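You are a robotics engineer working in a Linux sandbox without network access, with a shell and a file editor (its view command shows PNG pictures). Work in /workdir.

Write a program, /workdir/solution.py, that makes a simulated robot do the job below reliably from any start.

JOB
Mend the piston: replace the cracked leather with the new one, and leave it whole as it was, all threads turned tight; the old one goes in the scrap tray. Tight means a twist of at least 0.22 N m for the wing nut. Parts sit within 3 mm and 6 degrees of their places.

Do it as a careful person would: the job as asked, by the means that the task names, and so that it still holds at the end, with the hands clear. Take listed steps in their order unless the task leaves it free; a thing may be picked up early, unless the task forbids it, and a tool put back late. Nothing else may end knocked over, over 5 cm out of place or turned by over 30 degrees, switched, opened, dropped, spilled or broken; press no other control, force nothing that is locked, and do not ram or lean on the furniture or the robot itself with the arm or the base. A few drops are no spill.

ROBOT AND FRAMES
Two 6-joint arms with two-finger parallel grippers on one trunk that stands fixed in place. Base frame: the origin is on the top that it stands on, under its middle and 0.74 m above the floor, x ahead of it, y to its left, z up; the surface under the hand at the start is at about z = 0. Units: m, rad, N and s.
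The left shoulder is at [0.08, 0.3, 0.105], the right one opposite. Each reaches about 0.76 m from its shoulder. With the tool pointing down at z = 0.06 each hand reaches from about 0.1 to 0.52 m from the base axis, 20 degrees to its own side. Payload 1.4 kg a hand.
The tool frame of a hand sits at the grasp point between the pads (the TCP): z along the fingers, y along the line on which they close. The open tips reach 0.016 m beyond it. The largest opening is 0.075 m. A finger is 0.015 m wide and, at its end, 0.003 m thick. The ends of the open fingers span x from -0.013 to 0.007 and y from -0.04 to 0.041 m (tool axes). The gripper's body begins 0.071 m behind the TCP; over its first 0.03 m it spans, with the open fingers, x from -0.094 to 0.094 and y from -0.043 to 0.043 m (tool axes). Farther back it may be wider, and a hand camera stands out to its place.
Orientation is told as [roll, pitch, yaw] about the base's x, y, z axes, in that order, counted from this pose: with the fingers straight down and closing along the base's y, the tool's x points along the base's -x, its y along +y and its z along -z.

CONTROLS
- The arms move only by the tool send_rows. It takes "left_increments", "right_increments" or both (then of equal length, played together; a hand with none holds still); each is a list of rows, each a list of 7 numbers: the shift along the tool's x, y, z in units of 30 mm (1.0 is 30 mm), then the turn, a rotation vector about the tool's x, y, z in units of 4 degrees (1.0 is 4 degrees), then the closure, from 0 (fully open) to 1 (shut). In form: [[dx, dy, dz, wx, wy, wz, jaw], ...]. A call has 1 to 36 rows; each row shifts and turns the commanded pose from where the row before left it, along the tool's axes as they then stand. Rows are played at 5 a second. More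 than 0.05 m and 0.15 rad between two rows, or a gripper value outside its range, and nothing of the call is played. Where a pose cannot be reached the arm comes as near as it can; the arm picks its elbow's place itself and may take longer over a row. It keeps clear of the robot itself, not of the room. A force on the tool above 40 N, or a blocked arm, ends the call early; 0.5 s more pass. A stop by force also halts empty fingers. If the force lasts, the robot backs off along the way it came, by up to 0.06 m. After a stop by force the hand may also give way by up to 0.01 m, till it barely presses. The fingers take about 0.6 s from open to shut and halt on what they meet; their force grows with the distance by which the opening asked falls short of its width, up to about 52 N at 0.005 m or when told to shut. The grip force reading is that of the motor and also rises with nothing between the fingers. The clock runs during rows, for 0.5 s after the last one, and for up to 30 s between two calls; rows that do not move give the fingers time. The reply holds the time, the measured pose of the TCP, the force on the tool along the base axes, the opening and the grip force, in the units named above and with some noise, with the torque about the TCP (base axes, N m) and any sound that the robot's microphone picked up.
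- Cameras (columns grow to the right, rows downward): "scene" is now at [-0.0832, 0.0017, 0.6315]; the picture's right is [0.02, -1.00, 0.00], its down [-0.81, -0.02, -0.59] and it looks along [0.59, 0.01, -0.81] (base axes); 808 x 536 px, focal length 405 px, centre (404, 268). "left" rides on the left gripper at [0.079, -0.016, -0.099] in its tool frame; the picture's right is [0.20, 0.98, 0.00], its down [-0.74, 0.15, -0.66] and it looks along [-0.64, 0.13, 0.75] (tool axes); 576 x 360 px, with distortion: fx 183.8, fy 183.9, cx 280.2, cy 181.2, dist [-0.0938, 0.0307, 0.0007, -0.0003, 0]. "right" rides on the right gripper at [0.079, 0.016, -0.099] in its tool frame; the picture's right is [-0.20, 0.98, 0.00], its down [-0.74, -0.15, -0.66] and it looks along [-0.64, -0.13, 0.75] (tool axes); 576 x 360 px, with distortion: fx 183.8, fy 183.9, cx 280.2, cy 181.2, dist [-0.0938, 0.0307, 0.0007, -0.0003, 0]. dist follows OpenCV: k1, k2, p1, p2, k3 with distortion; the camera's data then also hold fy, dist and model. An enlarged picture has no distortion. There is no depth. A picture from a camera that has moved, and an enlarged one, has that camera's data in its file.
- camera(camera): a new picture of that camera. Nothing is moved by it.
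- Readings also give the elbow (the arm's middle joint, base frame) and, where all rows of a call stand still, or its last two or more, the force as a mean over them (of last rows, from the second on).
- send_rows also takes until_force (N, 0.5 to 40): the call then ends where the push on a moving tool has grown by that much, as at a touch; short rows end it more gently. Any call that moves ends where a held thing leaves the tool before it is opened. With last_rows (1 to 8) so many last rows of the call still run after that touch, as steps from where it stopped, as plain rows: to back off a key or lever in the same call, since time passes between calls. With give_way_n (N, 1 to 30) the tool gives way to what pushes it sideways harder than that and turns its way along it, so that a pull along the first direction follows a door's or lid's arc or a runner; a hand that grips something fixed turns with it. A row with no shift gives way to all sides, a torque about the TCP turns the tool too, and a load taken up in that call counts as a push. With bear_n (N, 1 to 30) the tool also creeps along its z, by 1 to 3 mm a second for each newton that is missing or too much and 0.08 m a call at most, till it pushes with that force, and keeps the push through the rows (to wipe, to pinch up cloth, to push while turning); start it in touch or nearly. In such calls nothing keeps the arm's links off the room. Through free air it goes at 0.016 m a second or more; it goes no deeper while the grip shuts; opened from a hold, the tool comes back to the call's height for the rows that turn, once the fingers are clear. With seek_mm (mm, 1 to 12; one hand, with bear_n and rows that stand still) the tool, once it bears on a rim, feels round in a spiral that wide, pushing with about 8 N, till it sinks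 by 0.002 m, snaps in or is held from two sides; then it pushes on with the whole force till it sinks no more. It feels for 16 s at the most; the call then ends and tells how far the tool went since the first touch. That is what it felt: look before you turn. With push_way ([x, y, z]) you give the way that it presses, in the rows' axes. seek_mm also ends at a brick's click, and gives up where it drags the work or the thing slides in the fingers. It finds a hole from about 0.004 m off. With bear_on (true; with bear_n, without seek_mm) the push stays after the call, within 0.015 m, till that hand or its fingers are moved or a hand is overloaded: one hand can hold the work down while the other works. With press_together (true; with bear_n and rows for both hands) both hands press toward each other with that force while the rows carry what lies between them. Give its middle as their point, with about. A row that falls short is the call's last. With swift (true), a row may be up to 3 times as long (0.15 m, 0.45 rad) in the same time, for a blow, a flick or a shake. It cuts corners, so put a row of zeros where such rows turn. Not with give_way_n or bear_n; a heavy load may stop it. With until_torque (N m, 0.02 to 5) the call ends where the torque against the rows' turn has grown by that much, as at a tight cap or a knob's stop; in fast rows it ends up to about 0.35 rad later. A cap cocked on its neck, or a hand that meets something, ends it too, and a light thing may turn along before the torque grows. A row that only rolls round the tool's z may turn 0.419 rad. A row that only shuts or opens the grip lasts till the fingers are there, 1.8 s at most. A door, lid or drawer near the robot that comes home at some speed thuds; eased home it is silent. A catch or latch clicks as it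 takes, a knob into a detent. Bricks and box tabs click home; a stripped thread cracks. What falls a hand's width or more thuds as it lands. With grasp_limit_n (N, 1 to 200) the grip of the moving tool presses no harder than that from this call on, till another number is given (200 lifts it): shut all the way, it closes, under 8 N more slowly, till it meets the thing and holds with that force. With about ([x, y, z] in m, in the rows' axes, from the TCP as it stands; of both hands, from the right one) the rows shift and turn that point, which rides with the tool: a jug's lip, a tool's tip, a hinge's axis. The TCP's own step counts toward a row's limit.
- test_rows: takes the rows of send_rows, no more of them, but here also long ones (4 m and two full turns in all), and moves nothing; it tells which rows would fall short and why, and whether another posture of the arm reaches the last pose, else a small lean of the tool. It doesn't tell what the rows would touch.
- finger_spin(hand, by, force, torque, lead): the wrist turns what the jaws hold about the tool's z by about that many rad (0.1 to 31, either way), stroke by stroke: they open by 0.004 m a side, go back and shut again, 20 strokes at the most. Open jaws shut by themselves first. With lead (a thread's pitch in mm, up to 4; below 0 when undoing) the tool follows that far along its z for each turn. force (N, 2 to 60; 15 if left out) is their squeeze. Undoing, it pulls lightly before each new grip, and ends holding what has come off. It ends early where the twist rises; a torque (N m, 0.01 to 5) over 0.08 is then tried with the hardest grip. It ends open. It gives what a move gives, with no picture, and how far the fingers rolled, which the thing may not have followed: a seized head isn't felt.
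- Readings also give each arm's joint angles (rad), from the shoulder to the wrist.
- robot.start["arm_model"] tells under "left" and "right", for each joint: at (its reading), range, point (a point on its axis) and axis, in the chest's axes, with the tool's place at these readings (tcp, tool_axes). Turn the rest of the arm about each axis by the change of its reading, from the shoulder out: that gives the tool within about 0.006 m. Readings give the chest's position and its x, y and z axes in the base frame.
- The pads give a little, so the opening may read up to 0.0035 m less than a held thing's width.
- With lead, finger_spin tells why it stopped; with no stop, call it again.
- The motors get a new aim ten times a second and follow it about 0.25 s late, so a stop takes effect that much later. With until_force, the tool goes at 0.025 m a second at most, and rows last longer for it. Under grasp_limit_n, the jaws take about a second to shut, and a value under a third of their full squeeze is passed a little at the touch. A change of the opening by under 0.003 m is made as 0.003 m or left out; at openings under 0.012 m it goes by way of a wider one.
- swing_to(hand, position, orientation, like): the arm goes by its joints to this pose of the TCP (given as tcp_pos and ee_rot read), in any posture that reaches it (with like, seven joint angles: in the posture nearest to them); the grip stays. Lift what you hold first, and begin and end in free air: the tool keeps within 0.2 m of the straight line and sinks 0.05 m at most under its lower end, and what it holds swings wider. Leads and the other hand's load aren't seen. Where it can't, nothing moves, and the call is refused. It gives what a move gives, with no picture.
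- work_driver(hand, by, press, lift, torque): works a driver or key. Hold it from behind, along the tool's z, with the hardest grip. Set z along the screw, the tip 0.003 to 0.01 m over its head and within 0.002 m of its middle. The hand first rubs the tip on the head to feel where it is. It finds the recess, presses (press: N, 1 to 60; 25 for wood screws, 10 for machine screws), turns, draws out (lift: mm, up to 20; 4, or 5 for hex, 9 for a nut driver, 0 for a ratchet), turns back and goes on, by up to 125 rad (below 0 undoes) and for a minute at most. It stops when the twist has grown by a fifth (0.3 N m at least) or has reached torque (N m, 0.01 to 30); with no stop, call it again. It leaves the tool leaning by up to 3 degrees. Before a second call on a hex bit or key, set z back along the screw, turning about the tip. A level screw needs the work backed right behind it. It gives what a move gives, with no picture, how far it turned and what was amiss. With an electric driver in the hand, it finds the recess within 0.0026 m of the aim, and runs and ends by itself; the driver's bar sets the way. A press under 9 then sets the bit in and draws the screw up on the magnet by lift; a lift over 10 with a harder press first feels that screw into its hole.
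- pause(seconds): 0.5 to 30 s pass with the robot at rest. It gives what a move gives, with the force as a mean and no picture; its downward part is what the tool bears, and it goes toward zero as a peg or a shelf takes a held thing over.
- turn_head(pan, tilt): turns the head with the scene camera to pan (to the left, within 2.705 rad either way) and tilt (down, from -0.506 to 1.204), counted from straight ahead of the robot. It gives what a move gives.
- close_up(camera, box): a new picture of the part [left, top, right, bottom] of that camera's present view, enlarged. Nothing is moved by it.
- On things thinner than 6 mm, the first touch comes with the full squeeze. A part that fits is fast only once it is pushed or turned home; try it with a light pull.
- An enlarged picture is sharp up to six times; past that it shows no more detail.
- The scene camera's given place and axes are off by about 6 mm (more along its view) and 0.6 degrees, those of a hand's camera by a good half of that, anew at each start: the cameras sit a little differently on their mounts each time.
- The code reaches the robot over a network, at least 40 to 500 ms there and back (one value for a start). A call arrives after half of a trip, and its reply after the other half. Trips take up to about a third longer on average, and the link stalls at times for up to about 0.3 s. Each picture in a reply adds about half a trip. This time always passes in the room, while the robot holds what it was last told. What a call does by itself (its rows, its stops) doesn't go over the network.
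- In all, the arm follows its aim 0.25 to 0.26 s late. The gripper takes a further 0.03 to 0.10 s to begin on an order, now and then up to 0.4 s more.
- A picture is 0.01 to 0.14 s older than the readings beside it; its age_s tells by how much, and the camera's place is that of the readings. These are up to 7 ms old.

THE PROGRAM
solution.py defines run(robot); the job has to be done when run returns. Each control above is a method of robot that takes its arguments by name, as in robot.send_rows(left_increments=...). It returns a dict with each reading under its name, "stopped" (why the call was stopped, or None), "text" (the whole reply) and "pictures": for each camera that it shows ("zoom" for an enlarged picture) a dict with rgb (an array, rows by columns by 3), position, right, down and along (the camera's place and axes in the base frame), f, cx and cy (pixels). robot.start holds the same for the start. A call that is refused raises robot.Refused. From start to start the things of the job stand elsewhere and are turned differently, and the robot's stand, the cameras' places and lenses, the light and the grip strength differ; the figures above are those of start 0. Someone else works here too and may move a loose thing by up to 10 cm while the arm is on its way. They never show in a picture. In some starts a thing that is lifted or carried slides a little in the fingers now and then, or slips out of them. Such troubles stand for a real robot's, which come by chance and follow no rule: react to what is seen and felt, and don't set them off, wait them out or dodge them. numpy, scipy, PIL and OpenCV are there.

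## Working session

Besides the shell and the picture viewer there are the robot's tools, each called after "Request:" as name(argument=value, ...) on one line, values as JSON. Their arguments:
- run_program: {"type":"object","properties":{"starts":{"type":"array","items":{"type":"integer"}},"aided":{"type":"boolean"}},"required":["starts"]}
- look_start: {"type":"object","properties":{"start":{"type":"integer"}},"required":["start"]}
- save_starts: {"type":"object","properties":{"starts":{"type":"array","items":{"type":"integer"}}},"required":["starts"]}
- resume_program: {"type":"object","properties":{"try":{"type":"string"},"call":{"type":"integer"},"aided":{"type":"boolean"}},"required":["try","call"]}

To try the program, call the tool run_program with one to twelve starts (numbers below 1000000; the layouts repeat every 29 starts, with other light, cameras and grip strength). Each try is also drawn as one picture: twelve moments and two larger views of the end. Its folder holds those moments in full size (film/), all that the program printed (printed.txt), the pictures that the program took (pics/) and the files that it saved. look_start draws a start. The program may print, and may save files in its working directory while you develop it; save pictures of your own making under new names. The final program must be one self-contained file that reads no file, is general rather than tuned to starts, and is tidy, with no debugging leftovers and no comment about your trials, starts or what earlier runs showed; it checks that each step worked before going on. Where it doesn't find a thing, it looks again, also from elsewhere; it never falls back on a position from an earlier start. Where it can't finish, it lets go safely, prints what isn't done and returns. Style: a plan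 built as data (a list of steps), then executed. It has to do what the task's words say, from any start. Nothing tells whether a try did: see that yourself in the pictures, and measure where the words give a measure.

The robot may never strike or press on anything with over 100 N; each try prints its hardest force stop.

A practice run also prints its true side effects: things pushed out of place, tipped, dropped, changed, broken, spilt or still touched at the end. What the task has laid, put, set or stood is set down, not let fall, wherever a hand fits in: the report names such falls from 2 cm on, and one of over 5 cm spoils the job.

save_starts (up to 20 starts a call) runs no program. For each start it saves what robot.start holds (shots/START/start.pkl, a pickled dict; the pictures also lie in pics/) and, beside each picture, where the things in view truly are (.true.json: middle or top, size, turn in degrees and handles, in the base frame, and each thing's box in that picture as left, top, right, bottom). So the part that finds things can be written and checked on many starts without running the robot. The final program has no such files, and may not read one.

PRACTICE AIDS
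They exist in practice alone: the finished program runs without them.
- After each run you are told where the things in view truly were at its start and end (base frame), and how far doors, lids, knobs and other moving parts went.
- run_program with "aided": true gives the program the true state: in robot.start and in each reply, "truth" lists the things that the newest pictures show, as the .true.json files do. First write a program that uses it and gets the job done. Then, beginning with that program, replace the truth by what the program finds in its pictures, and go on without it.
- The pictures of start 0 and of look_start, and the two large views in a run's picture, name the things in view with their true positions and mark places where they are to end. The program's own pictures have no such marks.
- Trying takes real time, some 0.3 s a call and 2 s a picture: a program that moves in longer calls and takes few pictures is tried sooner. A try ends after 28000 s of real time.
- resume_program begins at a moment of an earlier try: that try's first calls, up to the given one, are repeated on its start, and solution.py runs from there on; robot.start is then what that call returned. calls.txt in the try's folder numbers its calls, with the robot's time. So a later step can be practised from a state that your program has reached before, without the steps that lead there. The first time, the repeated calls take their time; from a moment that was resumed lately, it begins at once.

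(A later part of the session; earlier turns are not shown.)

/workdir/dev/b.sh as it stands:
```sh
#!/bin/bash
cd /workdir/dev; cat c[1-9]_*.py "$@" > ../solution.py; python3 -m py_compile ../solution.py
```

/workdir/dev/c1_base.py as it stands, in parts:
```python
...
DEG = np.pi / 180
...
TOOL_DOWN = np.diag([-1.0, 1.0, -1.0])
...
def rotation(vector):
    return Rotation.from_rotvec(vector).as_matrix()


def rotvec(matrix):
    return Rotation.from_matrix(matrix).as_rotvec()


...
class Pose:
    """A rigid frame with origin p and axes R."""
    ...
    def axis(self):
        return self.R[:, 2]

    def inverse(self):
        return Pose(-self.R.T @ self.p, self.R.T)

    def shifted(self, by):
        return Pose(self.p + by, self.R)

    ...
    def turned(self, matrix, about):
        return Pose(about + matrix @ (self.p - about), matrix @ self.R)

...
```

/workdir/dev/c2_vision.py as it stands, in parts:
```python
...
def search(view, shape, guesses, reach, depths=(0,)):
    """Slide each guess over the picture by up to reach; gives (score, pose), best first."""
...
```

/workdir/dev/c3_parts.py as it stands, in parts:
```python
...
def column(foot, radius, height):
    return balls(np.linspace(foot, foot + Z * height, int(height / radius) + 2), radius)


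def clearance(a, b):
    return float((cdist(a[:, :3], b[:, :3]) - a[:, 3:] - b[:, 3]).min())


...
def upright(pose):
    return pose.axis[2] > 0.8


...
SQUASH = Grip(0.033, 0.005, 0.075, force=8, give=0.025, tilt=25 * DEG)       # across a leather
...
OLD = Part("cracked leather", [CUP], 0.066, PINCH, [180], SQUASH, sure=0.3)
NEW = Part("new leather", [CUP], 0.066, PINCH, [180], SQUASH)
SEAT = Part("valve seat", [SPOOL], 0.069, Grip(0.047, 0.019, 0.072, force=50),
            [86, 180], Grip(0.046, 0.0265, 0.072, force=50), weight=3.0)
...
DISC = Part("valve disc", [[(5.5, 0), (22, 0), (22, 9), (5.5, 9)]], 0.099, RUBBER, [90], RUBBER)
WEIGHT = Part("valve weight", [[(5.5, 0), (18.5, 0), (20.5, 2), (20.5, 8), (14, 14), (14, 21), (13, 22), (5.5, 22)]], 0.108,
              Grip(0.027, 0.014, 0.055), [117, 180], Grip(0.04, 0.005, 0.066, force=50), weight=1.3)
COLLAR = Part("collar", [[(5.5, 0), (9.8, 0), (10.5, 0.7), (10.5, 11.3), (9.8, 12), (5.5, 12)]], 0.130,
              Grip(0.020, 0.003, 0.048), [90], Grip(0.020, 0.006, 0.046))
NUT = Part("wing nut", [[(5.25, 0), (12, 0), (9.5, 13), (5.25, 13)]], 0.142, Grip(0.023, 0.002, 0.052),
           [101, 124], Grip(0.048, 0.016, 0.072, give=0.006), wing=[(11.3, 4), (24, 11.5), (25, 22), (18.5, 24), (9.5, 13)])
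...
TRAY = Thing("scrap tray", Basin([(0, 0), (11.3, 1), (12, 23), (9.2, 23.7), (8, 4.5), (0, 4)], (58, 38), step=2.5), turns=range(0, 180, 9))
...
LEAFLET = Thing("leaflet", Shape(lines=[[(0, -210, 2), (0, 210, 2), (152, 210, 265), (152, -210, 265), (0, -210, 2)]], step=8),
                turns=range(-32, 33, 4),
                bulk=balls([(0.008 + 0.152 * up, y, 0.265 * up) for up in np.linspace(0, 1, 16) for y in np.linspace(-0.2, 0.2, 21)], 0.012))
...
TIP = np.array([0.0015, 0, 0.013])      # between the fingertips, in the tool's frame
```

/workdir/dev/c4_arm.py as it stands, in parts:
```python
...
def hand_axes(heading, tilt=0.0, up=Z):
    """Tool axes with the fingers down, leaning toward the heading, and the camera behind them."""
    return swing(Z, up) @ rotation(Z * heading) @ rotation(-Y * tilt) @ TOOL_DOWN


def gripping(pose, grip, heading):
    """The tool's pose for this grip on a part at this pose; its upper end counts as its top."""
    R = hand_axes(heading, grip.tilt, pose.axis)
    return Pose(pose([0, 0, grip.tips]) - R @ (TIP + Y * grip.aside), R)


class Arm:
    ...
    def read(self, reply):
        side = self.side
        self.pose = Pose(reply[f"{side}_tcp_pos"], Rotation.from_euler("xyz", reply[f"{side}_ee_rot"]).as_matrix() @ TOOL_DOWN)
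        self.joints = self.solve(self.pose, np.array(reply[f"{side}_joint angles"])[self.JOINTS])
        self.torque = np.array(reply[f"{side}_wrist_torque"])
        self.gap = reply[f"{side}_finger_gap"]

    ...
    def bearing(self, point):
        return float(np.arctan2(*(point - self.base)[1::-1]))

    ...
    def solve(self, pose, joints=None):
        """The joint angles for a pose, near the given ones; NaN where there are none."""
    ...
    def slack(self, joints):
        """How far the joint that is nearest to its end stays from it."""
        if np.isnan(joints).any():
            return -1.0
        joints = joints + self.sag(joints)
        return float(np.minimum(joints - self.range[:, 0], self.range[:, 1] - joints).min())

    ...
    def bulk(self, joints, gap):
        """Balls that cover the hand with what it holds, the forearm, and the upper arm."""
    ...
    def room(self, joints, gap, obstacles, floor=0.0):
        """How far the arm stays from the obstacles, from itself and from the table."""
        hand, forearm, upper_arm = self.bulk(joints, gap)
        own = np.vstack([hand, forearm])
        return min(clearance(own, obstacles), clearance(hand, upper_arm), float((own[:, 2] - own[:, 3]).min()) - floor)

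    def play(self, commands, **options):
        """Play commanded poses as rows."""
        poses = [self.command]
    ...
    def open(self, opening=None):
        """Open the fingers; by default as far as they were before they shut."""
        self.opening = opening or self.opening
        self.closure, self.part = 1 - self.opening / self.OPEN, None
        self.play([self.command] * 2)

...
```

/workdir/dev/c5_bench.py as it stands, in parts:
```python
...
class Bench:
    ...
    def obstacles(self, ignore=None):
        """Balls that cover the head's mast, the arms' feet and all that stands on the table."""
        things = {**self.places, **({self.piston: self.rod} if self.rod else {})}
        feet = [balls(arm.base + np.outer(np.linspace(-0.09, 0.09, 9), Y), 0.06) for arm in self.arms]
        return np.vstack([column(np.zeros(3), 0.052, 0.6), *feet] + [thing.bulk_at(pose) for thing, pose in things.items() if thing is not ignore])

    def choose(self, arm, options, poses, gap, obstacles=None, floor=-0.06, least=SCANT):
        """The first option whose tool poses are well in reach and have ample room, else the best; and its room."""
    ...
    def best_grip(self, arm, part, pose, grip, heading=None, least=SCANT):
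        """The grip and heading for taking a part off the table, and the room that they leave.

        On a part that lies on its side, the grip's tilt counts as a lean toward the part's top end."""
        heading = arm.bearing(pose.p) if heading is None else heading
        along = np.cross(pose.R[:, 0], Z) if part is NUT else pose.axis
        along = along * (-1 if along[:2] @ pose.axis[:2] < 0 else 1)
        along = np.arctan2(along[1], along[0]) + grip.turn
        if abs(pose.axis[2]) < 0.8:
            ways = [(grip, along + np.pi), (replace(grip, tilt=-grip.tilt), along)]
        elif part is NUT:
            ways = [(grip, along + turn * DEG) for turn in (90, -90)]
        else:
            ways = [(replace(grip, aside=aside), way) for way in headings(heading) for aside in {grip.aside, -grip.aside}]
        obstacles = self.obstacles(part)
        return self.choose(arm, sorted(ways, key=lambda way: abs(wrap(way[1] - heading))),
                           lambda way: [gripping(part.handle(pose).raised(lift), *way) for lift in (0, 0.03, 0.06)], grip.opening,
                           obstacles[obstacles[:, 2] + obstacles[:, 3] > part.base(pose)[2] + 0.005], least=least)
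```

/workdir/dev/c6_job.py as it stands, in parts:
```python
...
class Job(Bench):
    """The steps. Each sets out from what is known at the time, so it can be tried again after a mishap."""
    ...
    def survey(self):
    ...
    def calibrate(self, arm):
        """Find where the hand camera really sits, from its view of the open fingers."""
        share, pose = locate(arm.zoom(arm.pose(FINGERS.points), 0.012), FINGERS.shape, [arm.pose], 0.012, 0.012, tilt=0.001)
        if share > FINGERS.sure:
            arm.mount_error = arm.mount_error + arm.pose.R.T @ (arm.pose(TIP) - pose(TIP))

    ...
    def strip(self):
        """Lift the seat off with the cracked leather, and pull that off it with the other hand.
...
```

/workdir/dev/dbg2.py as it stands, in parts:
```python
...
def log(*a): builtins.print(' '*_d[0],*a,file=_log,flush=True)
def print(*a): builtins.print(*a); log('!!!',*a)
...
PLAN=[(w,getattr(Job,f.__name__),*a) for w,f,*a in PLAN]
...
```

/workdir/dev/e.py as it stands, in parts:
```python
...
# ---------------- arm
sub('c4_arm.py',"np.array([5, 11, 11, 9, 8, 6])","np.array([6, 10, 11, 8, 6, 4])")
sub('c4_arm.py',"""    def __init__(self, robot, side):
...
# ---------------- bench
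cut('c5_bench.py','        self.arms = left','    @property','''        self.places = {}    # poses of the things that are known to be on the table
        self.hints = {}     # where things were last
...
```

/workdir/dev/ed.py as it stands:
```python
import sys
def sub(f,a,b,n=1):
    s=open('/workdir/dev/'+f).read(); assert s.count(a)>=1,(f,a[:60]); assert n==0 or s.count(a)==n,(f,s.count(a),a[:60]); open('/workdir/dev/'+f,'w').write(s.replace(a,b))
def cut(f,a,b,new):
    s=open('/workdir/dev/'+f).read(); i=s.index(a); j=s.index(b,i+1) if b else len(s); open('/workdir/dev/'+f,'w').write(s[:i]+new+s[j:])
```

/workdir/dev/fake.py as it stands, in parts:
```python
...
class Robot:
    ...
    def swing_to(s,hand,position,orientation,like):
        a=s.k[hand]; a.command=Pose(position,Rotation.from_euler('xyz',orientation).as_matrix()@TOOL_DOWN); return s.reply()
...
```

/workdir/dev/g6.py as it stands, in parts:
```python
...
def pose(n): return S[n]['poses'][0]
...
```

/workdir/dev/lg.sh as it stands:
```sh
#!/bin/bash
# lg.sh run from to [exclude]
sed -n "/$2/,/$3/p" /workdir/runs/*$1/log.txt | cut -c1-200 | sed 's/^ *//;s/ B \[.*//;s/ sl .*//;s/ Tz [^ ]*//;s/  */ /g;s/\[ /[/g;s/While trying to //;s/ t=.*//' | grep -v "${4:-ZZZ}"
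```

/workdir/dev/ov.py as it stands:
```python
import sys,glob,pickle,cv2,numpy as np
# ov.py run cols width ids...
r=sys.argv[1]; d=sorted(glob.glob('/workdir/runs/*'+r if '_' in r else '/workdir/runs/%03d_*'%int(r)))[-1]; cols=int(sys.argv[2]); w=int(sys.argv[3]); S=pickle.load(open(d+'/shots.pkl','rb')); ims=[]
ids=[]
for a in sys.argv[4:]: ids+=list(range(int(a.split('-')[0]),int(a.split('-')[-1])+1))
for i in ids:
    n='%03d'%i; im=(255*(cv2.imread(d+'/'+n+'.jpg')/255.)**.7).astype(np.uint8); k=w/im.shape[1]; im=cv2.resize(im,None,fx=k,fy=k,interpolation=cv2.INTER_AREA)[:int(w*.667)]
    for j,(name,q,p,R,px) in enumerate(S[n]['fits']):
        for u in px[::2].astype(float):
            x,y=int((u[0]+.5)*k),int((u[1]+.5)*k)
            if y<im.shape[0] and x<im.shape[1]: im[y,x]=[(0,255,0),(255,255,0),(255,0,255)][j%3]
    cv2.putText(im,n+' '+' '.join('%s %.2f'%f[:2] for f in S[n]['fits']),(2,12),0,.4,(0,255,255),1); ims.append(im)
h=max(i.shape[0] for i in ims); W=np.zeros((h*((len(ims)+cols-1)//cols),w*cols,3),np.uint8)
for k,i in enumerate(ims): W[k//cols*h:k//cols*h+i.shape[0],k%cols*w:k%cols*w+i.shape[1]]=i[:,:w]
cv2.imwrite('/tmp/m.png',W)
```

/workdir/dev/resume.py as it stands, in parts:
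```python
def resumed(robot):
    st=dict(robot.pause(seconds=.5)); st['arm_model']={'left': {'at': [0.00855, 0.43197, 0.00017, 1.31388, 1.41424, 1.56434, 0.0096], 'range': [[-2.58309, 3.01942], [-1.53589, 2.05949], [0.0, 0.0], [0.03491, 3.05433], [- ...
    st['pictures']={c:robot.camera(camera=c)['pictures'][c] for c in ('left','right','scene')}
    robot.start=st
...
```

View /tmp/m.png

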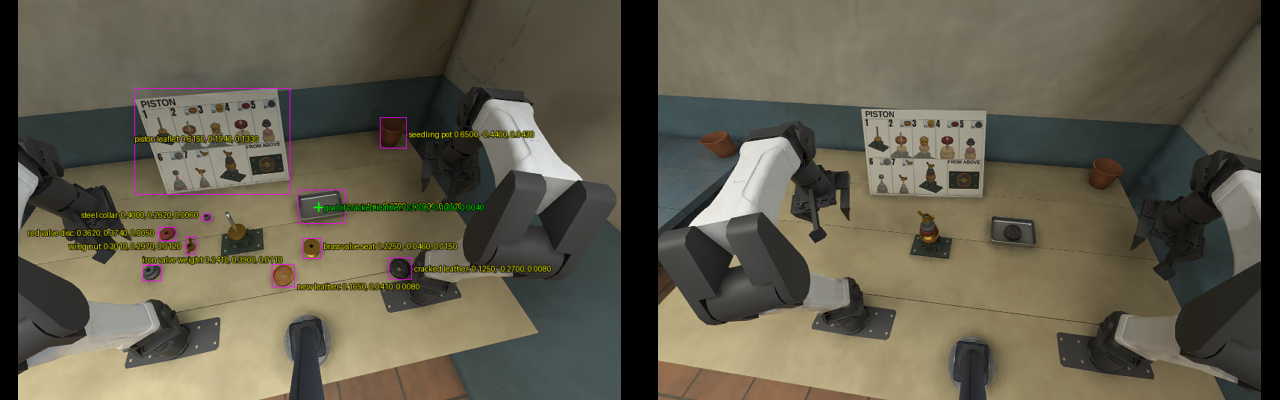

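```bash
cd /workdir/dev; cat cov.py; grep -n "would meet" ../runs/049_start211/log.txt | cut -c1-330; grep -h "would meet" ../runs/0[34]*/log.txt | sed 's/.*(row [0-9]*: //' | cut -c1-40 | sort | uniq -c; tail -32 ../runs/049_start211/calls.txt | tr '\n' ';'
```

```text
import sys; sys.argv=[sys.argv[0]]+sys.argv[1:]
src=open('/workdir/dev/fake.py').read().split("if __name__=='__main__':")[0]
exec(src)
R=Robot(0); R.step=''; job=Job(R); job.survey(); rng=np.random.default_rng(1)
order=[PAIR,DISC,WEIGHT,COLLAR,NUT]
def can(part,pose,spread):
    stands=upright(pose); tilts=(20,0,36,-20,-36) if stands else (36,20,0,-20,-36)
    for d in spread:
      for tilt,arm in product(tilts,(job.main,job.helper)):
        g=replace(part.grip if stands else part.fallen_grip,tilt=tilt*DEG)
        p=pose.turned(rotation(Z*d*DEG),part.base(pose))
        if job.best_grip(arm,part,p,g,None,-0.002)[0]: return True
    return False
for part in (NUT,WEIGHT,SEAT):
    job.stack=order[:order.index(part)] if part is not SEAT else [NEW]
    for r in (.045,.06,.08,.1):
        res=np.zeros(3); N=12
        for k in range(N):
            q=job.rod.p+rotation(Z*k*30*DEG)@X*r
            side=[x for x in part.fallen if abs(x.axis[2])<.8]
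            lie=side[rng.integers(len(side))].shifted(q); up=spun(rng.uniform(0,180)).shifted(q)
            a=can(part,lie,[0]); res+=[can(part,up,[0]),a,a or can(part,lie,[30,-30,60,-60,90])]
        print(part.name,r,'upright %d lying %d any heading %d of 12'%tuple(res),flush=True)
437:        TEXT left hand out of reach, approached as far as the arm can: row 35 (row 35: the arm would meet the other arm; short by 0.007 m and 0.017 rad)
463:        TEXT left hand out of reach, approached as far as the arm can: row 2 (row 2: the arm would meet the other arm; short by 0.013 m and 0.035 rad)
      2 the arm would meet the other arm; short 
299 609.3 s send_rows;300 610.5 s send_rows;301 612.0 s send_rows;302 612.8 s swing_to;303 614.3 s send_rows;304 615.1 s swing_to;305 620.0 s send_rows;306 620.1 s close_up;307 622.1 s send_rows;308 623.1 s send_rows;309 624.1 s send_rows;310 625.2 s send_rows;311 626.2 s send_rows;312 627.3 s send_rows;313 628.5 s send_rows;314 630.5 s send_rows;315 630.6 s close_up;316 637.5 s send_rows;317 641.0 s send_rows;318 641.2 s close_up;319 642.3 s close_up;320 642.8 s close_up;321 646.8 s send_rows;322 649.8 s send_rows;323 657.7 s send_rows;324 661.8 s swing_to;325 663.6 s send_rows;326 663.7 s close_up;327 665.8 s send_rows;328 690.2 s swing_to;329 698.1 s send_rows;330 698.9 s send_rows;
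```

```bash
cd /workdir/dev; cat > h1.py <<'E'

def run(robot):
    resumed(robot)
    job=Job(robot); L,R=job.arms
    def sw(a,pose):
        a.read(robot.swing_to(hand=a.side,position=pose.p.tolist(),orientation=Rotation.from_matrix(pose.R@TOOL_DOWN).as_euler("xyz").tolist())); a.command=pose
    sw(L,Pose((.27,.1,.25),hand_axes(-.6,.3)))
    sw(L,Pose((.2,-.12,.14),hand_axes(-1.2,.5)))
    for hd,rad,z in ((25,.21,.16),(55,.28,.16),(85,.26,.16),(85,.32,.12)):
        h=-hd*DEG; sw(R,Pose(R.base+rotation(Z*h)@(rad,0,z),hand_axes(h,15*DEG)))
        print('right',hd,rad,z,R.joints.round(2))
        other=np.vstack(R.bulk(R.joints,R.gap))
        for p in [(.125,-.27),(.125,-.33),(.15,-.3),(.12,-.22),(.07,-.17),(.17,-.35)]:
            out=[]
            for tilt in (20,36):
                for dh in (0,-20):
                    q=np.array([*p,0]); goal=gripping(Pose(q),replace(SQUASH,tilt=tilt*DEG),L.bearing(q)+dh*DEG)
                    j=L.solve(goal)
                    if L.slack(j)<0: out.append('x'); continue
                    poses=[L.command,goal.shifted(Z*.06),goal]
                    rows=[[float(v) for v in (*s.p/.03,*rotvec(s.R)/(4*DEG),0)] for s in [a.inverse()@b for a,b in zip(poses,poses[1:])]]
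                    t=robot.test_rows(left_increments=rows)['text']
                    bad='meet' in t
                    out.append('%d/%d:%s %.0f'%(tilt,dh,'MEET' if bad else 'ok' if 'short' not in t or 'no row' in t.lower() else 'short',1e3*clearance(np.vstack(L.bulk(j,.075)[:2]),other)))
            print('  ',p,*out,sep='  ')
    print(t[:300])
E
./b.sh resume.py h1.py
```

```text
(no output)
```

Request:
resume_program(try="049_start211", call=322)

```text
start 211: the program ran to its end; ended at 665 s after 58 calls; force stops 0; side effects: none; picture: runs/050_start211/film.png
truly, at the start (base frame, m): new leather middle [0.165, 0.041, 0.008], turned -149.0 degrees; brass valve seat middle [0.29, 0.15, 0.084], turned -90.0 degrees; red valve disc middle [0.29, 0.15, 0.104], turned -90.0 degrees; iron valve weight middle [0.29, 0.15, 0.119], turned -90.0 degrees; steel collar middle [0.29, 0.15, 0.136], turned -90.0 degrees; wing nut middle [0.29, 0.15, 0.154], turned -90.0 degrees; cracked leather middle [0.29, 0.15, 0.073], turned -90.0 degrees; scrap top [0.37, -0.1, 0.004], turned -90.0 degrees; scrap tray middle [0.37, -0.1, 0.012], turned -90.0 degrees; piston leaflet middle [0.615, 0.194, 0.133], turned -92.0 degrees; seedling pot middle [0.65, -0.44, 0.043], turned 0.0 degrees
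truly, at the end (base frame, m): new leather middle [0.165, 0.041, 0.008], turned -149.0 degrees; brass valve seat middle [0.225, -0.046, 0.015], turned -123.0 degrees; red valve disc middle [0.362, 0.374, 0.005], turned -26.0 degrees; iron valve weight middle [0.241, 0.39, 0.011], turned 18.0 degrees; steel collar middle [0.4, 0.262, 0.006], turned -54.0 degrees; wing nut middle [0.301, 0.297, 0.012], turned -179.0 degrees; cracked leather middle [0.125, -0.27, 0.008], turned 169.0 degrees; scrap tray middle [0.37, -0.1, 0.012], turned -90.0 degrees
right 25 0.21 0.16 [-0.44 -0.3   1.93  1.25  1.57  0.  ]
    (0.125, -0.27)  x  x  36/0:MEET -35  36/-20:MEET -29
    (0.125, -0.33)  x  x  x  x
    (0.15, -0.3)  x  x  36/0:MEET -28  36/-20:MEET -19
    (0.12, -0.22)  20/0:MEET -22  20/-20:MEET -15  36/0:MEET 6  36/-20:MEET 18
    (0.07, -0.17)  20/0:MEET 21  20/-20:MEET 18  36/0:MEET 58  36/-20:ok 51
    (0.17, -0.35)  x  x  x  x
right 55 0.28 0.16 [-0.96 -0.05  1.73  1.21  1.58  0.  ]
    (0.125, -0.27)  x  x  36/0:MEET -28  36/-20:MEET -20
    (0.125, -0.33)  x  x  x  x
    (0.15, -0.3)  x  x  36/0:MEET -21  36/-20:MEET -18
    (0.12, -0.22)  20/0:MEET -13  20/-20:MEET -5  36/0:MEET 16  36/-20:MEET 27
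    (0.07, -0.17)  20/0:MEET 35  20/-20:MEET 28  36/0:MEET 68  36/-20:ok 61
    (0.17, -0.35)  x  x  x  x
right 85 0.26 0.16 [-1.24 -0.08  1.75  1.22  1.59  0.  ]
    (0.125, -0.27)  x  x  36/0:MEET -24  36/-20:MEET -16
    (0.125, -0.33)  x  x  x  x
    (0.15, -0.3)  x  x  36/0:MEET -19  36/-20:short -13
    (0.12, -0.22)  20/0:MEET -10  20/-20:MEET -2  36/0:MEET 18  36/-20:MEET 30
    (0.07, -0.17)  20/0:MEET 35  20/-20:MEET 31  36/0:ok 70  36/-20:ok 64
    (0.17, -0.35)  x  x  x  x
right 85 0.32 0.12 [-1.26 -0.07  1.74  1.23  1.57  0.  ]
    (0.125, -0.27)  x  x  36/0:MEET -23  36/-20:MEET -16
    (0.125, -0.33)  x  x  x  x
    (0.15, -0.3)  x  x  36/0:MEET -18  36/-20:short -13
    (0.12, -0.22)  20/0:MEET -9  20/-20:MEET -2  36/0:MEET 19  36/-20:MEET 31
    (0.07, -0.17)  20/0:MEET 37  20/-20:MEET 31  36/0:ok 70  36/-20:ok 64
    (0.17, -0.35)  x  x  x  x
every row is in reach
```

```bash
cd /workdir/dev; ./b.sh dbg2.py; cat > cov2.py <<'E'
src=open('/workdir/dev/fake.py').read().split("if __name__=='__main__':")[0]
exec(src)
R=Robot(0); R.step=''; job=Job(R); job.survey(); a=job.arms[1]
for r in (.07,.09,.11,.13,.15):
    out=[]
    for tilt in (-60,-50,-36,-20,0,20):
        q=a.base+X*r
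        g=gripping(Pose(q),replace(SQUASH,tilt=tilt*DEG),0); j=a.solve(g)
        if np.isnan(j).any(): out.append('%d:nan'%tilt); continue
        h,f,u=a.bulk(j,.075)
        out.append('%d: s%.2f u%.0f z%.0f'%(tilt,a.slack(j),1e3*clearance(h,u),1e3*(h[8:,2]-h[8:,3]).min()))
    print(r,' | '.join(out))
print(j.round(2),a.range.round(2).tolist())
E
python3 cov2.py; python3 - <<'E'
from PIL import Image
import glob
print(sorted(glob.glob('/workdir/runs/049_start211/pics/*'))[-3:], sorted(glob.glob('/workdir/runs/049_start211/*'))[:8])
E
```

```text
0.07 -60: s0.20 u-3 z-37 | -50: s0.28 u-12 z-15 | -36: s0.37 u-30 z16 | -20: s0.44 u-46 z50 | 0: s0.39 u-49 z86 | 20: s0.27 u-53 z51
0.09 -60: s0.15 u8 z-37 | -50: s0.23 u2 z-15 | -36: s0.35 u-12 z16 | -20: s0.45 u-32 z50 | 0: s0.43 u-50 z86 | 20: s0.28 u-47 z51
0.11 -60: s0.10 u20 z-37 | -50: s0.19 u15 z-15 | -36: s0.32 u4 z16 | -20: s0.45 u-16 z50 | 0: s0.49 u-47 z86 | 20: s0.30 u-38 z51
0.13 -60: s0.04 u28 z-37 | -50: s0.14 u27 z-15 | -36: s0.29 u19 z16 | -20: s0.44 u1 z50 | 0: s0.54 u-33 z86 | 20: s0.33 u-46 z51
0.15 -60: s-0.02 u35 z-37 | -50: s0.09 u37 z-15 | -36: s0.25 u32 z16 | -20: s0.43 u18 z50 | 0: s0.61 u-16 z86 | 20: s0.37 u-41 z51
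[-0.  -0.7  2.7  0.8  1.6 -0. ] [[-2.58, 3.02], [-1.54, 2.06], [0.03, 3.05], [-1.54, 1.54], [0.03, 3.11], [-2.06, 2.06]]
['/workdir/runs/049_start211/pics/364_zoom.png', '/workdir/runs/049_start211/pics/370_zoom.json', '/workdir/runs/049_start211/pics/370_zoom.png'] ['/workdir/runs/049_start211/000.jpg', '/workdir/runs/049_start211/001.jpg', '/workdir/runs/049_start211/002.jpg', '/workdir/runs/049_start211/003.jpg', '/workdir/runs/049_start211/004.jpg', '/workdir/runs/049_start211/005.jpg', '/workdir/runs/049_start211/006.jpg', '/workdir/runs/049_start211/007.jpg']
```

```bash
cd /workdir/dev; cat > cov2.py <<'E'
src=open('/workdir/dev/fake.py').read().split("if __name__=='__main__':")[0]
exec(src)
R=Robot(0); R.step=''; job=Job(R); job.survey(); a=job.arms[1]
for r in (.07,.09,.11,.13,.15):
  for hd in (60,90,110):
    out=[]
    for tilt,lean in ((0,0),(20,0),(-20,0),(0,15),(0,30),(0,45)):
        q=a.base+X*r
        g=gripping(Pose(q),replace(SQUASH,tilt=tilt*DEG),hd*DEG); g=g.turned(rotation(Y*lean*DEG),g(TIP)); j=a.solve(g)
        if np.isnan(j).any(): out.append('%d/%d:nan'%(tilt,lean)); continue
        h,f,u=a.bulk(j,.04)
        out.append('%d/%d s%.2f u%.0f'%(tilt,lean,a.slack(j),1e3*clearance(h,u)))
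    print(r,hd,' | '.join(out))
E
python3 cov2.py; python3 ov.py 049_start211 2 640 89 91
```

```text
0.07 60 0/0 s0.36 u-43 | 20/0 s0.28 u-48 | -20/0 s0.45 u-42 | 0/15 s0.41 u-29 | 0/30 s0.36 u-13 | 0/45 s0.27 u6
0.07 90 0/0 s0.32 u-47 | 20/0 s0.21 u-45 | -20/0 s0.37 u-35 | 0/15 s0.35 u-47 | 0/30 s0.30 u-30 | 0/45 s0.22 u-8
0.07 110 0/0 s0.27 u-44 | 20/0 s-0.11 u-46 | -20/0 s0.31 u-39 | 0/15 s0.29 u-43 | 0/30 s0.25 u-28 | 0/45 s0.18 u-8
0.09 60 0/0 s0.39 u-29 | 20/0 s0.33 u-37 | -20/0 s0.47 u-26 | 0/15 s0.44 u-13 | 0/30 s0.35 u5 | 0/45 s0.24 u25
0.09 90 0/0 s0.36 u-39 | 20/0 s0.27 u-38 | -20/0 s0.40 u-27 | 0/15 s0.38 u-30 | 0/30 s0.30 u-11 | 0/45 s0.20 u11
0.09 110 0/0 s0.33 u-35 | 20/0 s-0.07 u-27 | -20/0 s0.32 u-33 | 0/15 s0.33 u-28 | 0/30 s0.26 u-10 | 0/45 s0.16 u12
0.11 60 0/0 s0.44 u-12 | 20/0 s0.36 u-24 | -20/0 s0.49 u-9 | 0/15 s0.46 u4 | 0/30 s0.34 u23 | 0/45 s0.21 u40
0.11 90 0/0 s0.39 u-25 | 20/0 s0.31 u-24 | -20/0 s0.44 u-14 | 0/15 s0.41 u-11 | 0/30 s0.30 u9 | 0/45 s0.17 u30
0.11 110 0/0 s0.36 u-22 | 20/0 s-0.04 u-12 | -20/0 s0.35 u-22 | 0/15 s0.37 u-10 | 0/30 s0.27 u9 | 0/45 s0.14 u31
0.13 60 0/0 s0.49 u4 | 20/0 s0.39 u-8 | -20/0 s0.50 u8 | 0/15 s0.47 u23 | 0/30 s0.32 u42 | 0/45 s0.17 u57
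0.13 90 0/0 s0.44 u-7 | 20/0 s0.34 u-7 | -20/0 s0.49 u2 | 0/15 s0.43 u8 | 0/30 s0.29 u29 | 0/45 s0.14 u46
0.13 110 0/0 s0.40 u-6 | 20/0 s-0.01 u5 | -20/0 s0.38 u-7 | 0/15 s0.39 u8 | 0/30 s0.26 u29 | 0/45 s0.11 u48
0.15 60 0/0 s0.55 u21 | 20/0 s0.44 u10 | -20/0 s0.51 u24 | 0/15 s0.47 u42 | 0/30 s0.30 u61 | 0/45 s0.13 u70
0.15 90 0/0 s0.49 u11 | 20/0 s0.36 u11 | -20/0 s0.54 u19 | 0/15 s0.44 u27 | 0/30 s0.28 u48 | 0/45 s0.10 u62
0.15 110 0/0 s0.45 u12 | 20/0 s0.00 u22 | -20/0 s0.42 u10 | 0/15 s0.36 u28 | 0/30 s0.25 u48 | 0/45 s0.08 u65
```

View /tmp/m.png

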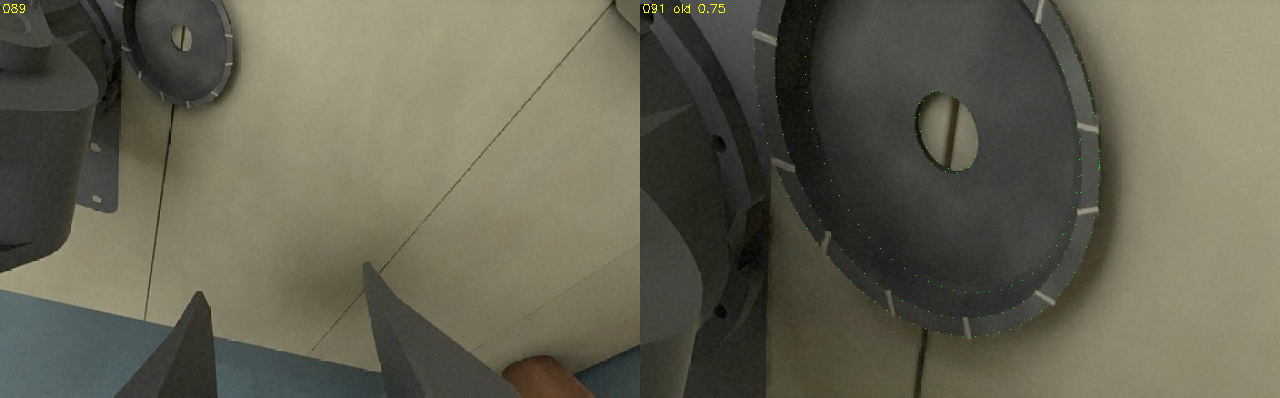

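```bash
cd /workdir/runs; python3 - <<'E'
import glob,re
tot=0
for f in sorted(glob.glob('0[34]*/log.txt')):
    L=open(f).read().split('\n')
    if not any('> survey' in l for l in L): continue
    tot+=1; last=None
    for i,l in enumerate(L):
        m=re.search(r'> go (\w+) P(\[.*?\])',l)
        if m: last=m.group(1)[0]+re.sub(' +',' ',m.group(2))
        if 'thud' in l or ('!!!' in l and 'slipped' in l and not any('thud' in x for x in L[i-3:i])):
            nx=[(k,x) for k,x in enumerate(L[i:i+400]) if '< find' in x or '> find' in x][:2]
            print(f[:12],'thud' if 'thud' in l else 'slip',last,'->',*[re.sub(' +',' ',x.strip())[7:32].split(' t=')[0] for k,x in nx], 'FAIL' if any('Not done' in x for x in L) else '')
print(tot)
E
```

```text
030_start101 thud l[179 82 53] -> collar P[156 139 5] 
030_start105 slip l[178 498 57] -> valve seat P[192 527 3] 
030_start110 slip r[ 280 -199 153] -> cracked leather P[424 66 0] 
030_start110 thud l[320 477 68] -> cracked leather P[424 66 0] 
030_start94/ thud r[ 273 -194 155] -> cracked leather P[ 238 -192 4] 
030_start96/ thud l[289 149 219] -> valve seat P[243 386 23] 
030_start96/ slip l[160 102 50] -> wing nut P[161 98 6] 
030_start99/ thud r[ 276 -196 152] -> cracked leather P[ 251 -140 19] 
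045_start140 slip l[293 156 198] -> wing nut P[182 99 14] FAIL
045_start143 slip l[159 99 48] -> wing nut P[138 118 9] 
045_start143 slip l[281 300 50] -> wing nut P[147 96 25] 
047_start174 slip l[159 104 47] -> wing nut P[150 102 1] 
048_start208 thud r[ 396 -341 63] -> valve weight P[ 380 -182 -2] 
048_start211 slip l[240 400 65] -> valve weight valve weight FAIL
048_start227 slip l[355 302 42] -> valve weight P[354 302 -4] 
049_start211 thud r[ 250 -389 160] -> cracked leather P[ 125 -267 4] FAIL
48
```

```bash
cd /workdir/dev; cat > h1.py <<'E'

def run(robot):
    resumed(robot)
    job=Job(robot); L,R=job.arms
    def sw(a,pose):
        a.read(robot.swing_to(hand=a.side,position=pose.p.tolist(),orientation=Rotation.from_matrix(pose.R@TOOL_DOWN).as_euler("xyz").tolist())); a.command=pose
    sw(R,Pose((.27,-.3,.1),hand_axes(0,0)))
    R.closure=1; R.play([R.command]*3)
    msgs=set()
    for r in (.05,.065,.08,.1,.12):
        out=[]
        for hd,lean in ((0,36),(45,30),(60,45),(75,45),(75,55),(90,45),(90,58)):
            q=R.base+X*r+Z*.008
            M=rotation(Y*lean*DEG)@hand_axes(hd*DEG); goal=Pose(q-M@TIP,M); j=R.solve(goal)
            if R.slack(j)<0: out.append('x'); continue
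            poses=[R.command,goal.shifted(X*.1+Z*.03),goal]
            rows=[[float(v) for v in (*s.p/.03,*rotvec(s.R)/(4*DEG),1)] for s in [a.inverse()@b for a,b in zip(poses,poses[1:])]]
            t=robot.test_rows(right_increments=rows)['text']; ok='every row' in t
            if not ok: msgs.add(t[:90])
            h,f,u=R.bulk(j,0)
            import re
            out.append('%d/%d:%s %.0f'%(hd,lean,'ok' if ok else 'NO'+re.search(r'short by ([\d.]+)',t).group(1) if 'short by' in t else 'NO',1e3*clearance(h,u)))
        print(r,*out,sep='  ')
    print(list(msgs)[:3])
E
./b.sh resume.py h1.py
```

```text
(no output)
```

Request:
resume_program(try="049_start211", call=322)

```text
start 211: the program ran to its end; ended at 662 s after 41 calls; force stops 0; side effects: none; picture: runs/051_start211/film.png
truly, at the start (base frame, m): new leather middle [0.165, 0.041, 0.008], turned -149.0 degrees; brass valve seat middle [0.29, 0.15, 0.084], turned -90.0 degrees; red valve disc middle [0.29, 0.15, 0.104], turned -90.0 degrees; iron valve weight middle [0.29, 0.15, 0.119], turned -90.0 degrees; steel collar middle [0.29, 0.15, 0.136], turned -90.0 degrees; wing nut middle [0.29, 0.15, 0.154], turned -90.0 degrees; cracked leather middle [0.29, 0.15, 0.073], turned -90.0 degrees; scrap top [0.37, -0.1, 0.004], turned -90.0 degrees; scrap tray middle [0.37, -0.1, 0.012], turned -90.0 degrees; piston leaflet middle [0.615, 0.194, 0.133], turned -92.0 degrees; seedling pot middle [0.65, -0.44, 0.043], turned 0.0 degrees
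truly, at the end (base frame, m): new leather middle [0.165, 0.041, 0.008], turned -149.0 degrees; brass valve seat middle [0.225, -0.046, 0.015], turned -123.0 degrees; red valve disc middle [0.362, 0.374, 0.005], turned -26.0 degrees; iron valve weight middle [0.241, 0.39, 0.011], turned 18.0 degrees; steel collar middle [0.4, 0.262, 0.006], turned -54.0 degrees; wing nut middle [0.301, 0.297, 0.012], turned -179.0 degrees; cracked leather middle [0.125, -0.27, 0.008], turned 169.0 degrees; scrap top [0.37, -0.1, 0.004], turned -90.0 degrees; scrap tray middle [0.37, -0.1, 0.012], turned -90.0 degrees; seedling pot middle [0.65, -0.44, 0.043], turned 0.0 degrees; piston leaflet middle [0.615, 0.194, 0.133], turned -92.0 degrees
0.05  0/36:NO0.032 -46  45/30:NO0.015 -29  60/45:ok -0  75/45:ok -6  75/55:NO0.02 7  90/45:NO0.004 -10  90/58:NO0.026 7
0.065  0/36:NO0.018 -34  45/30:ok -20  60/45:ok 13  75/45:NO0.005 8  75/55:NO0.021 20  90/45:NO0.007 4  90/58:NO0.026 21
0.08  0/36:ok -21  45/30:ok -11  60/45:NO0.005 25  75/45:NO0.008 22  75/55:NO0.019 34  90/45:NO0.009 18  90/58:NO0.024 34
0.1  0/36:ok -4  45/30:ok 2  60/45:NO0.01 40  75/45:NO0.011 41  75/55:NO0.022 50  90/45:NO0.011 37  90/58:NO0.024 50
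0.12  0/36:ok 11  45/30:ok 17  60/45:NO0.015 53  75/45:NO0.016 58  75/55:NO0.025 65  90/45:NO0.016 56  90/58:NO0.027 65
['right hand would fall short: row 1, 2 (row 1: joint 4 at its end (1 is at the shoulder); s', "right hand would fall short: row 2 (row 2: the arm would meet the robot's body; short by 0", 'right hand would fall short: row 1 (row 1: joint 4 at its end (1 is at the shoulder); shor']
```

```bash
cd /workdir/dev; mkdir -p bak/j; cp c[1-9]_*.py bak/j/; python3 - <<'E'
from ed import *
sub('c4_arm.py','''        """How far the arm stays from the obstacles, from itself and from the table."""
        hand, forearm, upper_arm = self.bulk(joints, gap)
        own = np.vstack([hand, forearm])
        return min(clearance(own, obstacles), clearance(hand, upper_arm), float((own[:, 2] - own[:, 3]).min()) - floor)
''','''        """How far the arm stays from the obstacles, from itself and from the table.

        The upper arm's balls are generous, so an overlap with them counts for a tenth."""
        hand, forearm, upper_arm = self.bulk(joints, gap)
        own, fold = np.vstack([hand, forearm]), clearance(hand, upper_arm)
        return min(clearance(own, obstacles), max(fold, fold / 10), float((own[:, 2] - own[:, 3]).min()) - floor)
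''')
sub('c5_bench.py','''np.linspace(-0.09, 0.09, 9), Y), 0.06) for''','''np.linspace(-0.08, 0.08, 9), Y), 0.042) for''')
sub('c5_bench.py','''        obstacles = self.obstacles(part)
        return self.choose(arm, sorted(ways''','''        obstacles = np.vstack([self.obstacles(part), column(arm.other.base, 0.1, 0.2)])
        return self.choose(arm, sorted(ways''')
E
cat > h2.py <<'E'

_run=run
def setup(job):
    job.main,job.helper=job.arms
    job.rod=Pose((.29,.15,0)); job.stack=[]; job.joined=False
    for t,p in ((NEW,(.165,.041)),(SEAT,(.225,-.046)),(DISC,(.362,.374)),(WEIGHT,(.241,.39)),(COLLAR,(.4,.262)),(NUT,(.301,.297))): job.places[t]=Pose((*p,0))
    job.places[TRAY]=Pose((.37,-.1,0),rotation(Z*np.pi/2)); job.places[LEAFLET]=Pose((.54,.194,0))
    job.hints[OLD]=np.array([.22,-.3,.16])
    job.helper.open(.075); job.calibrate(job.helper)
def run(robot):
    resumed(robot); PLAN[:]=[('setup',setup),('scrap',Job.scrap),('clear',Job.withdraw)]; _run(robot)
E
cat > cov3.py <<'E'
src=open('/workdir/dev/fake.py').read().split("if __name__=='__main__':")[0]
exec(src)
R=Robot(0); R.step=''; job=Job(R); job.survey(); a=job.arms[1]; rng=np.random.default_rng(0)
def can(part,pose):
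    stands=upright(pose); grips=[part.grip if stands else part.fallen_grip]
    if part is NUT or abs(pose.axis[2])<.8: grips+=[replace(grips[0],opening=.072,turn=t*DEG) for t in (90,30,-30,60,-60)]
    for g,tilt,arm in product(grips,(-36,-20,0,20,36),(a,a.other)):
        if job.best_grip(arm,part,pose,replace(g,tilt=tilt*DEG),None,-.002)[0]: return True
    return False
for name,part,st in (('old up',OLD,Pose()),('old down',OLD,OLD.fallen[0]),('seat lying',SEAT,SEAT.fallen[3]),('disc',DISC,Pose()),('collar',COLLAR,COLLAR.fallen[2])):
    print(name,*[''.join('.#'[can(part,st.shifted(a.base+(x,y,0)))] for x in (.055,.07,.085,.1,.115,.13)) for y in (-.08,-.04,0,.04,.08,.13)],flush=True)
E
./b.sh dbg2.py; timeout 280 python3 cov3.py; cp c4_arm.py /tmp/c4; cp c5_bench.py /tmp/c5; ./b.sh dbg2.py resume.py h2.py
```

```text
old up ###### ###### .##### ###### ###### ######
old down ###### ..#### ..#### ..#### ###### ######
seat lying ###### ..#### ..#### ..#### .##### ######
disc ###### ..#### ..#### ..#### ###### ######
collar ###### ..#### ...### ..#### .##### ######
```

Request:
resume_program(try="049_start211", call=315)

```text
start 211: the program crashed; ended at 632 s after 4 calls; force stops 0; side effects: none; picture: runs/052_start211/film.png
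truly, at the start (base frame, m): new leather middle [0.165, 0.041, 0.008], turned -149.0 degrees; brass valve seat middle [0.29, 0.15, 0.084], turned -90.0 degrees; red valve disc middle [0.29, 0.15, 0.104], turned -90.0 degrees; iron valve weight middle [0.29, 0.15, 0.119], turned -90.0 degrees; steel collar middle [0.29, 0.15, 0.136], turned -90.0 degrees; wing nut middle [0.29, 0.15, 0.154], turned -90.0 degrees; cracked leather middle [0.29, 0.15, 0.073], turned -90.0 degrees; scrap top [0.37, -0.1, 0.004], turned -90.0 degrees; scrap tray middle [0.37, -0.1, 0.012], turned -90.0 degrees; piston leaflet middle [0.615, 0.194, 0.133], turned -92.0 degrees; seedling pot middle [0.65, -0.44, 0.043], turned 0.0 degrees
truly, at the end (base frame, m): new leather middle [0.165, 0.041, 0.008], turned -149.0 degrees; brass valve seat middle [0.225, -0.046, 0.015], turned -123.0 degrees; red valve disc middle [0.362, 0.374, 0.005], turned -26.0 degrees; iron valve weight middle [0.241, 0.39, 0.011], turned 18.0 degrees; steel collar middle [0.4, 0.262, 0.006], turned -54.0 degrees; wing nut middle [0.301, 0.297, 0.012], turned -179.0 degrees; cracked leather middle [0.125, -0.27, 0.008], turned 169.0 degrees; scrap top [0.37, -0.1, 0.004], turned -90.0 degrees; scrap tray middle [0.37, -0.1, 0.012], turned -90.0 degrees; seedling pot middle [0.65, -0.44, 0.043], turned 0.0 degrees; piston leaflet middle [0.615, 0.194, 0.133], turned -92.0 degrees
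colorize=colorize))
                         ~~~~~~~~~~~~~~~~^^^^^^^^^^^^^^^^^^^
    formatted_frame = self.format_frame_summary(frame_summary, colorize=colorize)
    if frame_summary._dedented_lines and frame_summary._dedented_lines.strip():
       ^^^^^^^^^^^^^^^^^^^^^^^^^^^^^
    self._lines_dedented = textwrap.dedent(self._lines)
                           ~~~~~~~~~~~~~~~^^^^^^^^^^^^^
    text = re.sub(r'(?m)^' + margin, '', text)
    return _compile(pattern, flags).sub(repl, string, count)
           ~~~~~~~~^^^^^^^^^^^^^^^^
    p = _compiler.compile(pattern, flags)
    p = _parser.parse(p, flags)
    p = _parse_sub(source, state, flags & SRE_FLAG_VERBOSE, 0)
    itemsappend(_parse(source, state, verbose, nested + 1,
                ~~~~~~^^^^^^^^^^^^^^^^^^^^^^^^^^^^^^^^^^^^
                       not nested and not items))
                       ^^^^^^^^^^^^^^^^^^^^^^^^^
    flags = _parse_flags(source, state, char)
    char = sourceget()
    self.__next()
    ~~~~~~~~~~~^^
RecursionError: maximum recursion depth exceeded
```

```bash
cd /workdir/dev; sed -i 's/_run\b/_whole/g' h2.py; ./b.sh dbg2.py resume.py h2.py; grep -c "_whole" ../solution.py
```

```text
2
```

Request:
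resume_program(try="049_start211", call=315)

```text
start 211: the program ran to its end; ended at 708 s after 51 calls; force stops 0; side effects: none; picture: runs/053_start211/film.png
truly, at the start (base frame, m): new leather middle [0.165, 0.041, 0.008], turned -149.0 degrees; brass valve seat middle [0.29, 0.15, 0.084], turned -90.0 degrees; red valve disc middle [0.29, 0.15, 0.104], turned -90.0 degrees; iron valve weight middle [0.29, 0.15, 0.119], turned -90.0 degrees; steel collar middle [0.29, 0.15, 0.136], turned -90.0 degrees; wing nut middle [0.29, 0.15, 0.154], turned -90.0 degrees; cracked leather middle [0.29, 0.15, 0.073], turned -90.0 degrees; scrap top [0.37, -0.1, 0.004], turned -90.0 degrees; scrap tray middle [0.37, -0.1, 0.012], turned -90.0 degrees; piston leaflet middle [0.615, 0.194, 0.133], turned -92.0 degrees; seedling pot middle [0.65, -0.44, 0.043], turned 0.0 degrees
truly, at the end (base frame, m): new leather middle [0.165, 0.041, 0.008], turned -149.0 degrees; brass valve seat middle [0.225, -0.046, 0.015], turned -123.0 degrees; red valve disc middle [0.362, 0.374, 0.005], turned -26.0 degrees; iron valve weight middle [0.241, 0.39, 0.011], turned 18.0 degrees; steel collar middle [0.4, 0.262, 0.006], turned -54.0 degrees; wing nut middle [0.301, 0.297, 0.012], turned -179.0 degrees; cracked leather middle [0.222, -0.185, 0.008], turned 171.0 degrees; scrap top [0.37, -0.1, 0.004], turned -90.0 degrees; scrap tray middle [0.37, -0.1, 0.012], turned -90.0 degrees; piston leaflet middle [0.615, 0.194, 0.133], turned -92.0 degrees; seedling pot middle [0.65, -0.44, 0.043], turned 0.0 degrees
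While trying to scrap: the arm fell short.
While trying to scrap: the scrap tray is out of reach.
While trying to scrap: the scrap tray is out of reach.
While trying to scrap: the scrap tray is out of reach.
While trying to scrap: the scrap tray is out of reach.
While trying to scrap: the scrap tray is out of reach.
While trying to scrap: the scrap tray is out of reach.
While trying to scrap: the scrap tray is out of reach.
Not done: scrap; clear.
```

```bash
cd /workdir/dev; ./lg.sh 053_start211 "> scrap" "Not done" | cut -c1-210 | grep -v "^> pick_up\|^> scrap\|^> recover" | head -42
```

```text
> find cracked leather
see 002 old 0.82 at [119.6 -278.2 3.3] d [0.1 -0.1 0.4] ax [-0.2 1.5]
see 003 old 0.57 at [112.9 -269.1 41.2] d [-5.9 -7.4 -19.9] ax [-1.3 -2.1]
< find P[121 -279 0]
> rescue cracked leather right
> go left P[250 389 160]
mv l 27 P[250 389 160] err [-0.8 0.6 2.1] 1.1 F [0.9 0.9 1.3] gap 74.9
> go right P[148 -272 65]
mv r 12 P[148 -272 65] err [-6.1 1.3 -1.5] 0.5 F [-0.1 0.6 1.5] gap 23.0
see 004 old 0.63 at [125.2 -270.4 6.2] d [4.6 9.1 6. ] ax [-3. 1.]
> go right P[149 -256 41]
mv r 5 P[149 -256 41] err [-0.9 0.2 -0.3] 0.5 F [-0.1 -0.1 1.1] gap 23.0
see 005 old 0.66 at [124.4 -268.9 6.3] d [-0.9 1.4 0.2] ax [2.1 -3.5]
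mv r 4 P[148 -255 24] err [0.9 -0.2 4.9] 0.6 F [0.8 -1.1 4.8] gap 23.0
see 006 old 0.67 at [125. -269.7 4.8] d [0.6 -0.8 -1.5] ax [-0.4 0.6]
mv r 2 P[149 -256 22] err [-0.3 0.6 6.1] 0.9 F [3. -4. 11.8] gap 23.0
see 007 old 0.66 at [124.9 -269.4 4.4] d [-0.2 0.3 -0.3] ax [0.1 0.2]
mv r 2 P[149 -256 22] err [-1.1 -0. 6.2] 1.2 F [4.8 -5.5 13.7] gap 23.0
see 008 old 0.68 at [125.1 -269.7 3.2] d [0.2 -0.3 -1.2] ax [0. 1.]
shut gap 2.9 34.3
mv r 8 P[143 -255 64] err [3.3 -0.9 -8.1] 1.9 F [0. 0.2 -0.9] gap 2.9
> park right right
> free_spot right right
< free_spot P[200 -172 26]
> go right P[200 -172 61]
TEXT right hand out of reach, approached as far as the arm can: row 11 (row 11: the arm would meet the robot's body; short by 0.001 m and 0.087 rad)
!!! scrap: the arm fell short.
mv r 4 P[142 -269 61] err [7. 1. -8.6] 2.1 F [-0.1 -0.1 -1.7] gap 2.9
!!! scrap: the scrap tray is out of reach.
mv r 2 P[149 -268 61] err [7.4 1.7 -8. ] 1.7 F [-1.3 0.2 -0.5] gap 2.9
!!! scrap: the scrap tray is out of reach.
mv r 2 P[156 -266 61] err [9.4 2.6 -7.6] 2.1 F [-0.1 -0.4 -0.7] gap 2.9
!!! scrap: the scrap tray is out of reach.
mv r 1 P[165 -263 61] err [6.1 2. -6.3] 1.6 F [-1.2 -0.8 -1.1] gap 2.9
!!! scrap: the scrap tray is out of reach.
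mv r 1 P[171 -261 61] err [5.2 1.4 -5.9] 1.4 F [-1.1 -0.5 -0.8] gap 2.9
!!! scrap: the scrap tray is out of reach.
mv r 1 P[176 -260 61] err [5.3 1.9 -5.8] 1.5 F [-0.8 -0.9 -0.7] gap 2.9
!!! scrap: the scrap tray is out of reach.
mv r 1 P[181 -258 62] err [6. 2.6 -4.8] 1.6 F [-0.9 -0.7 -0.5] gap 2.9
!!! scrap: the scrap tray is out of reach.
mv r 1 P[187 -255 62] err [6. 2.4 -4.5] 1.6 F [-1.1 -1.3 -0.4] gap 2.9
```

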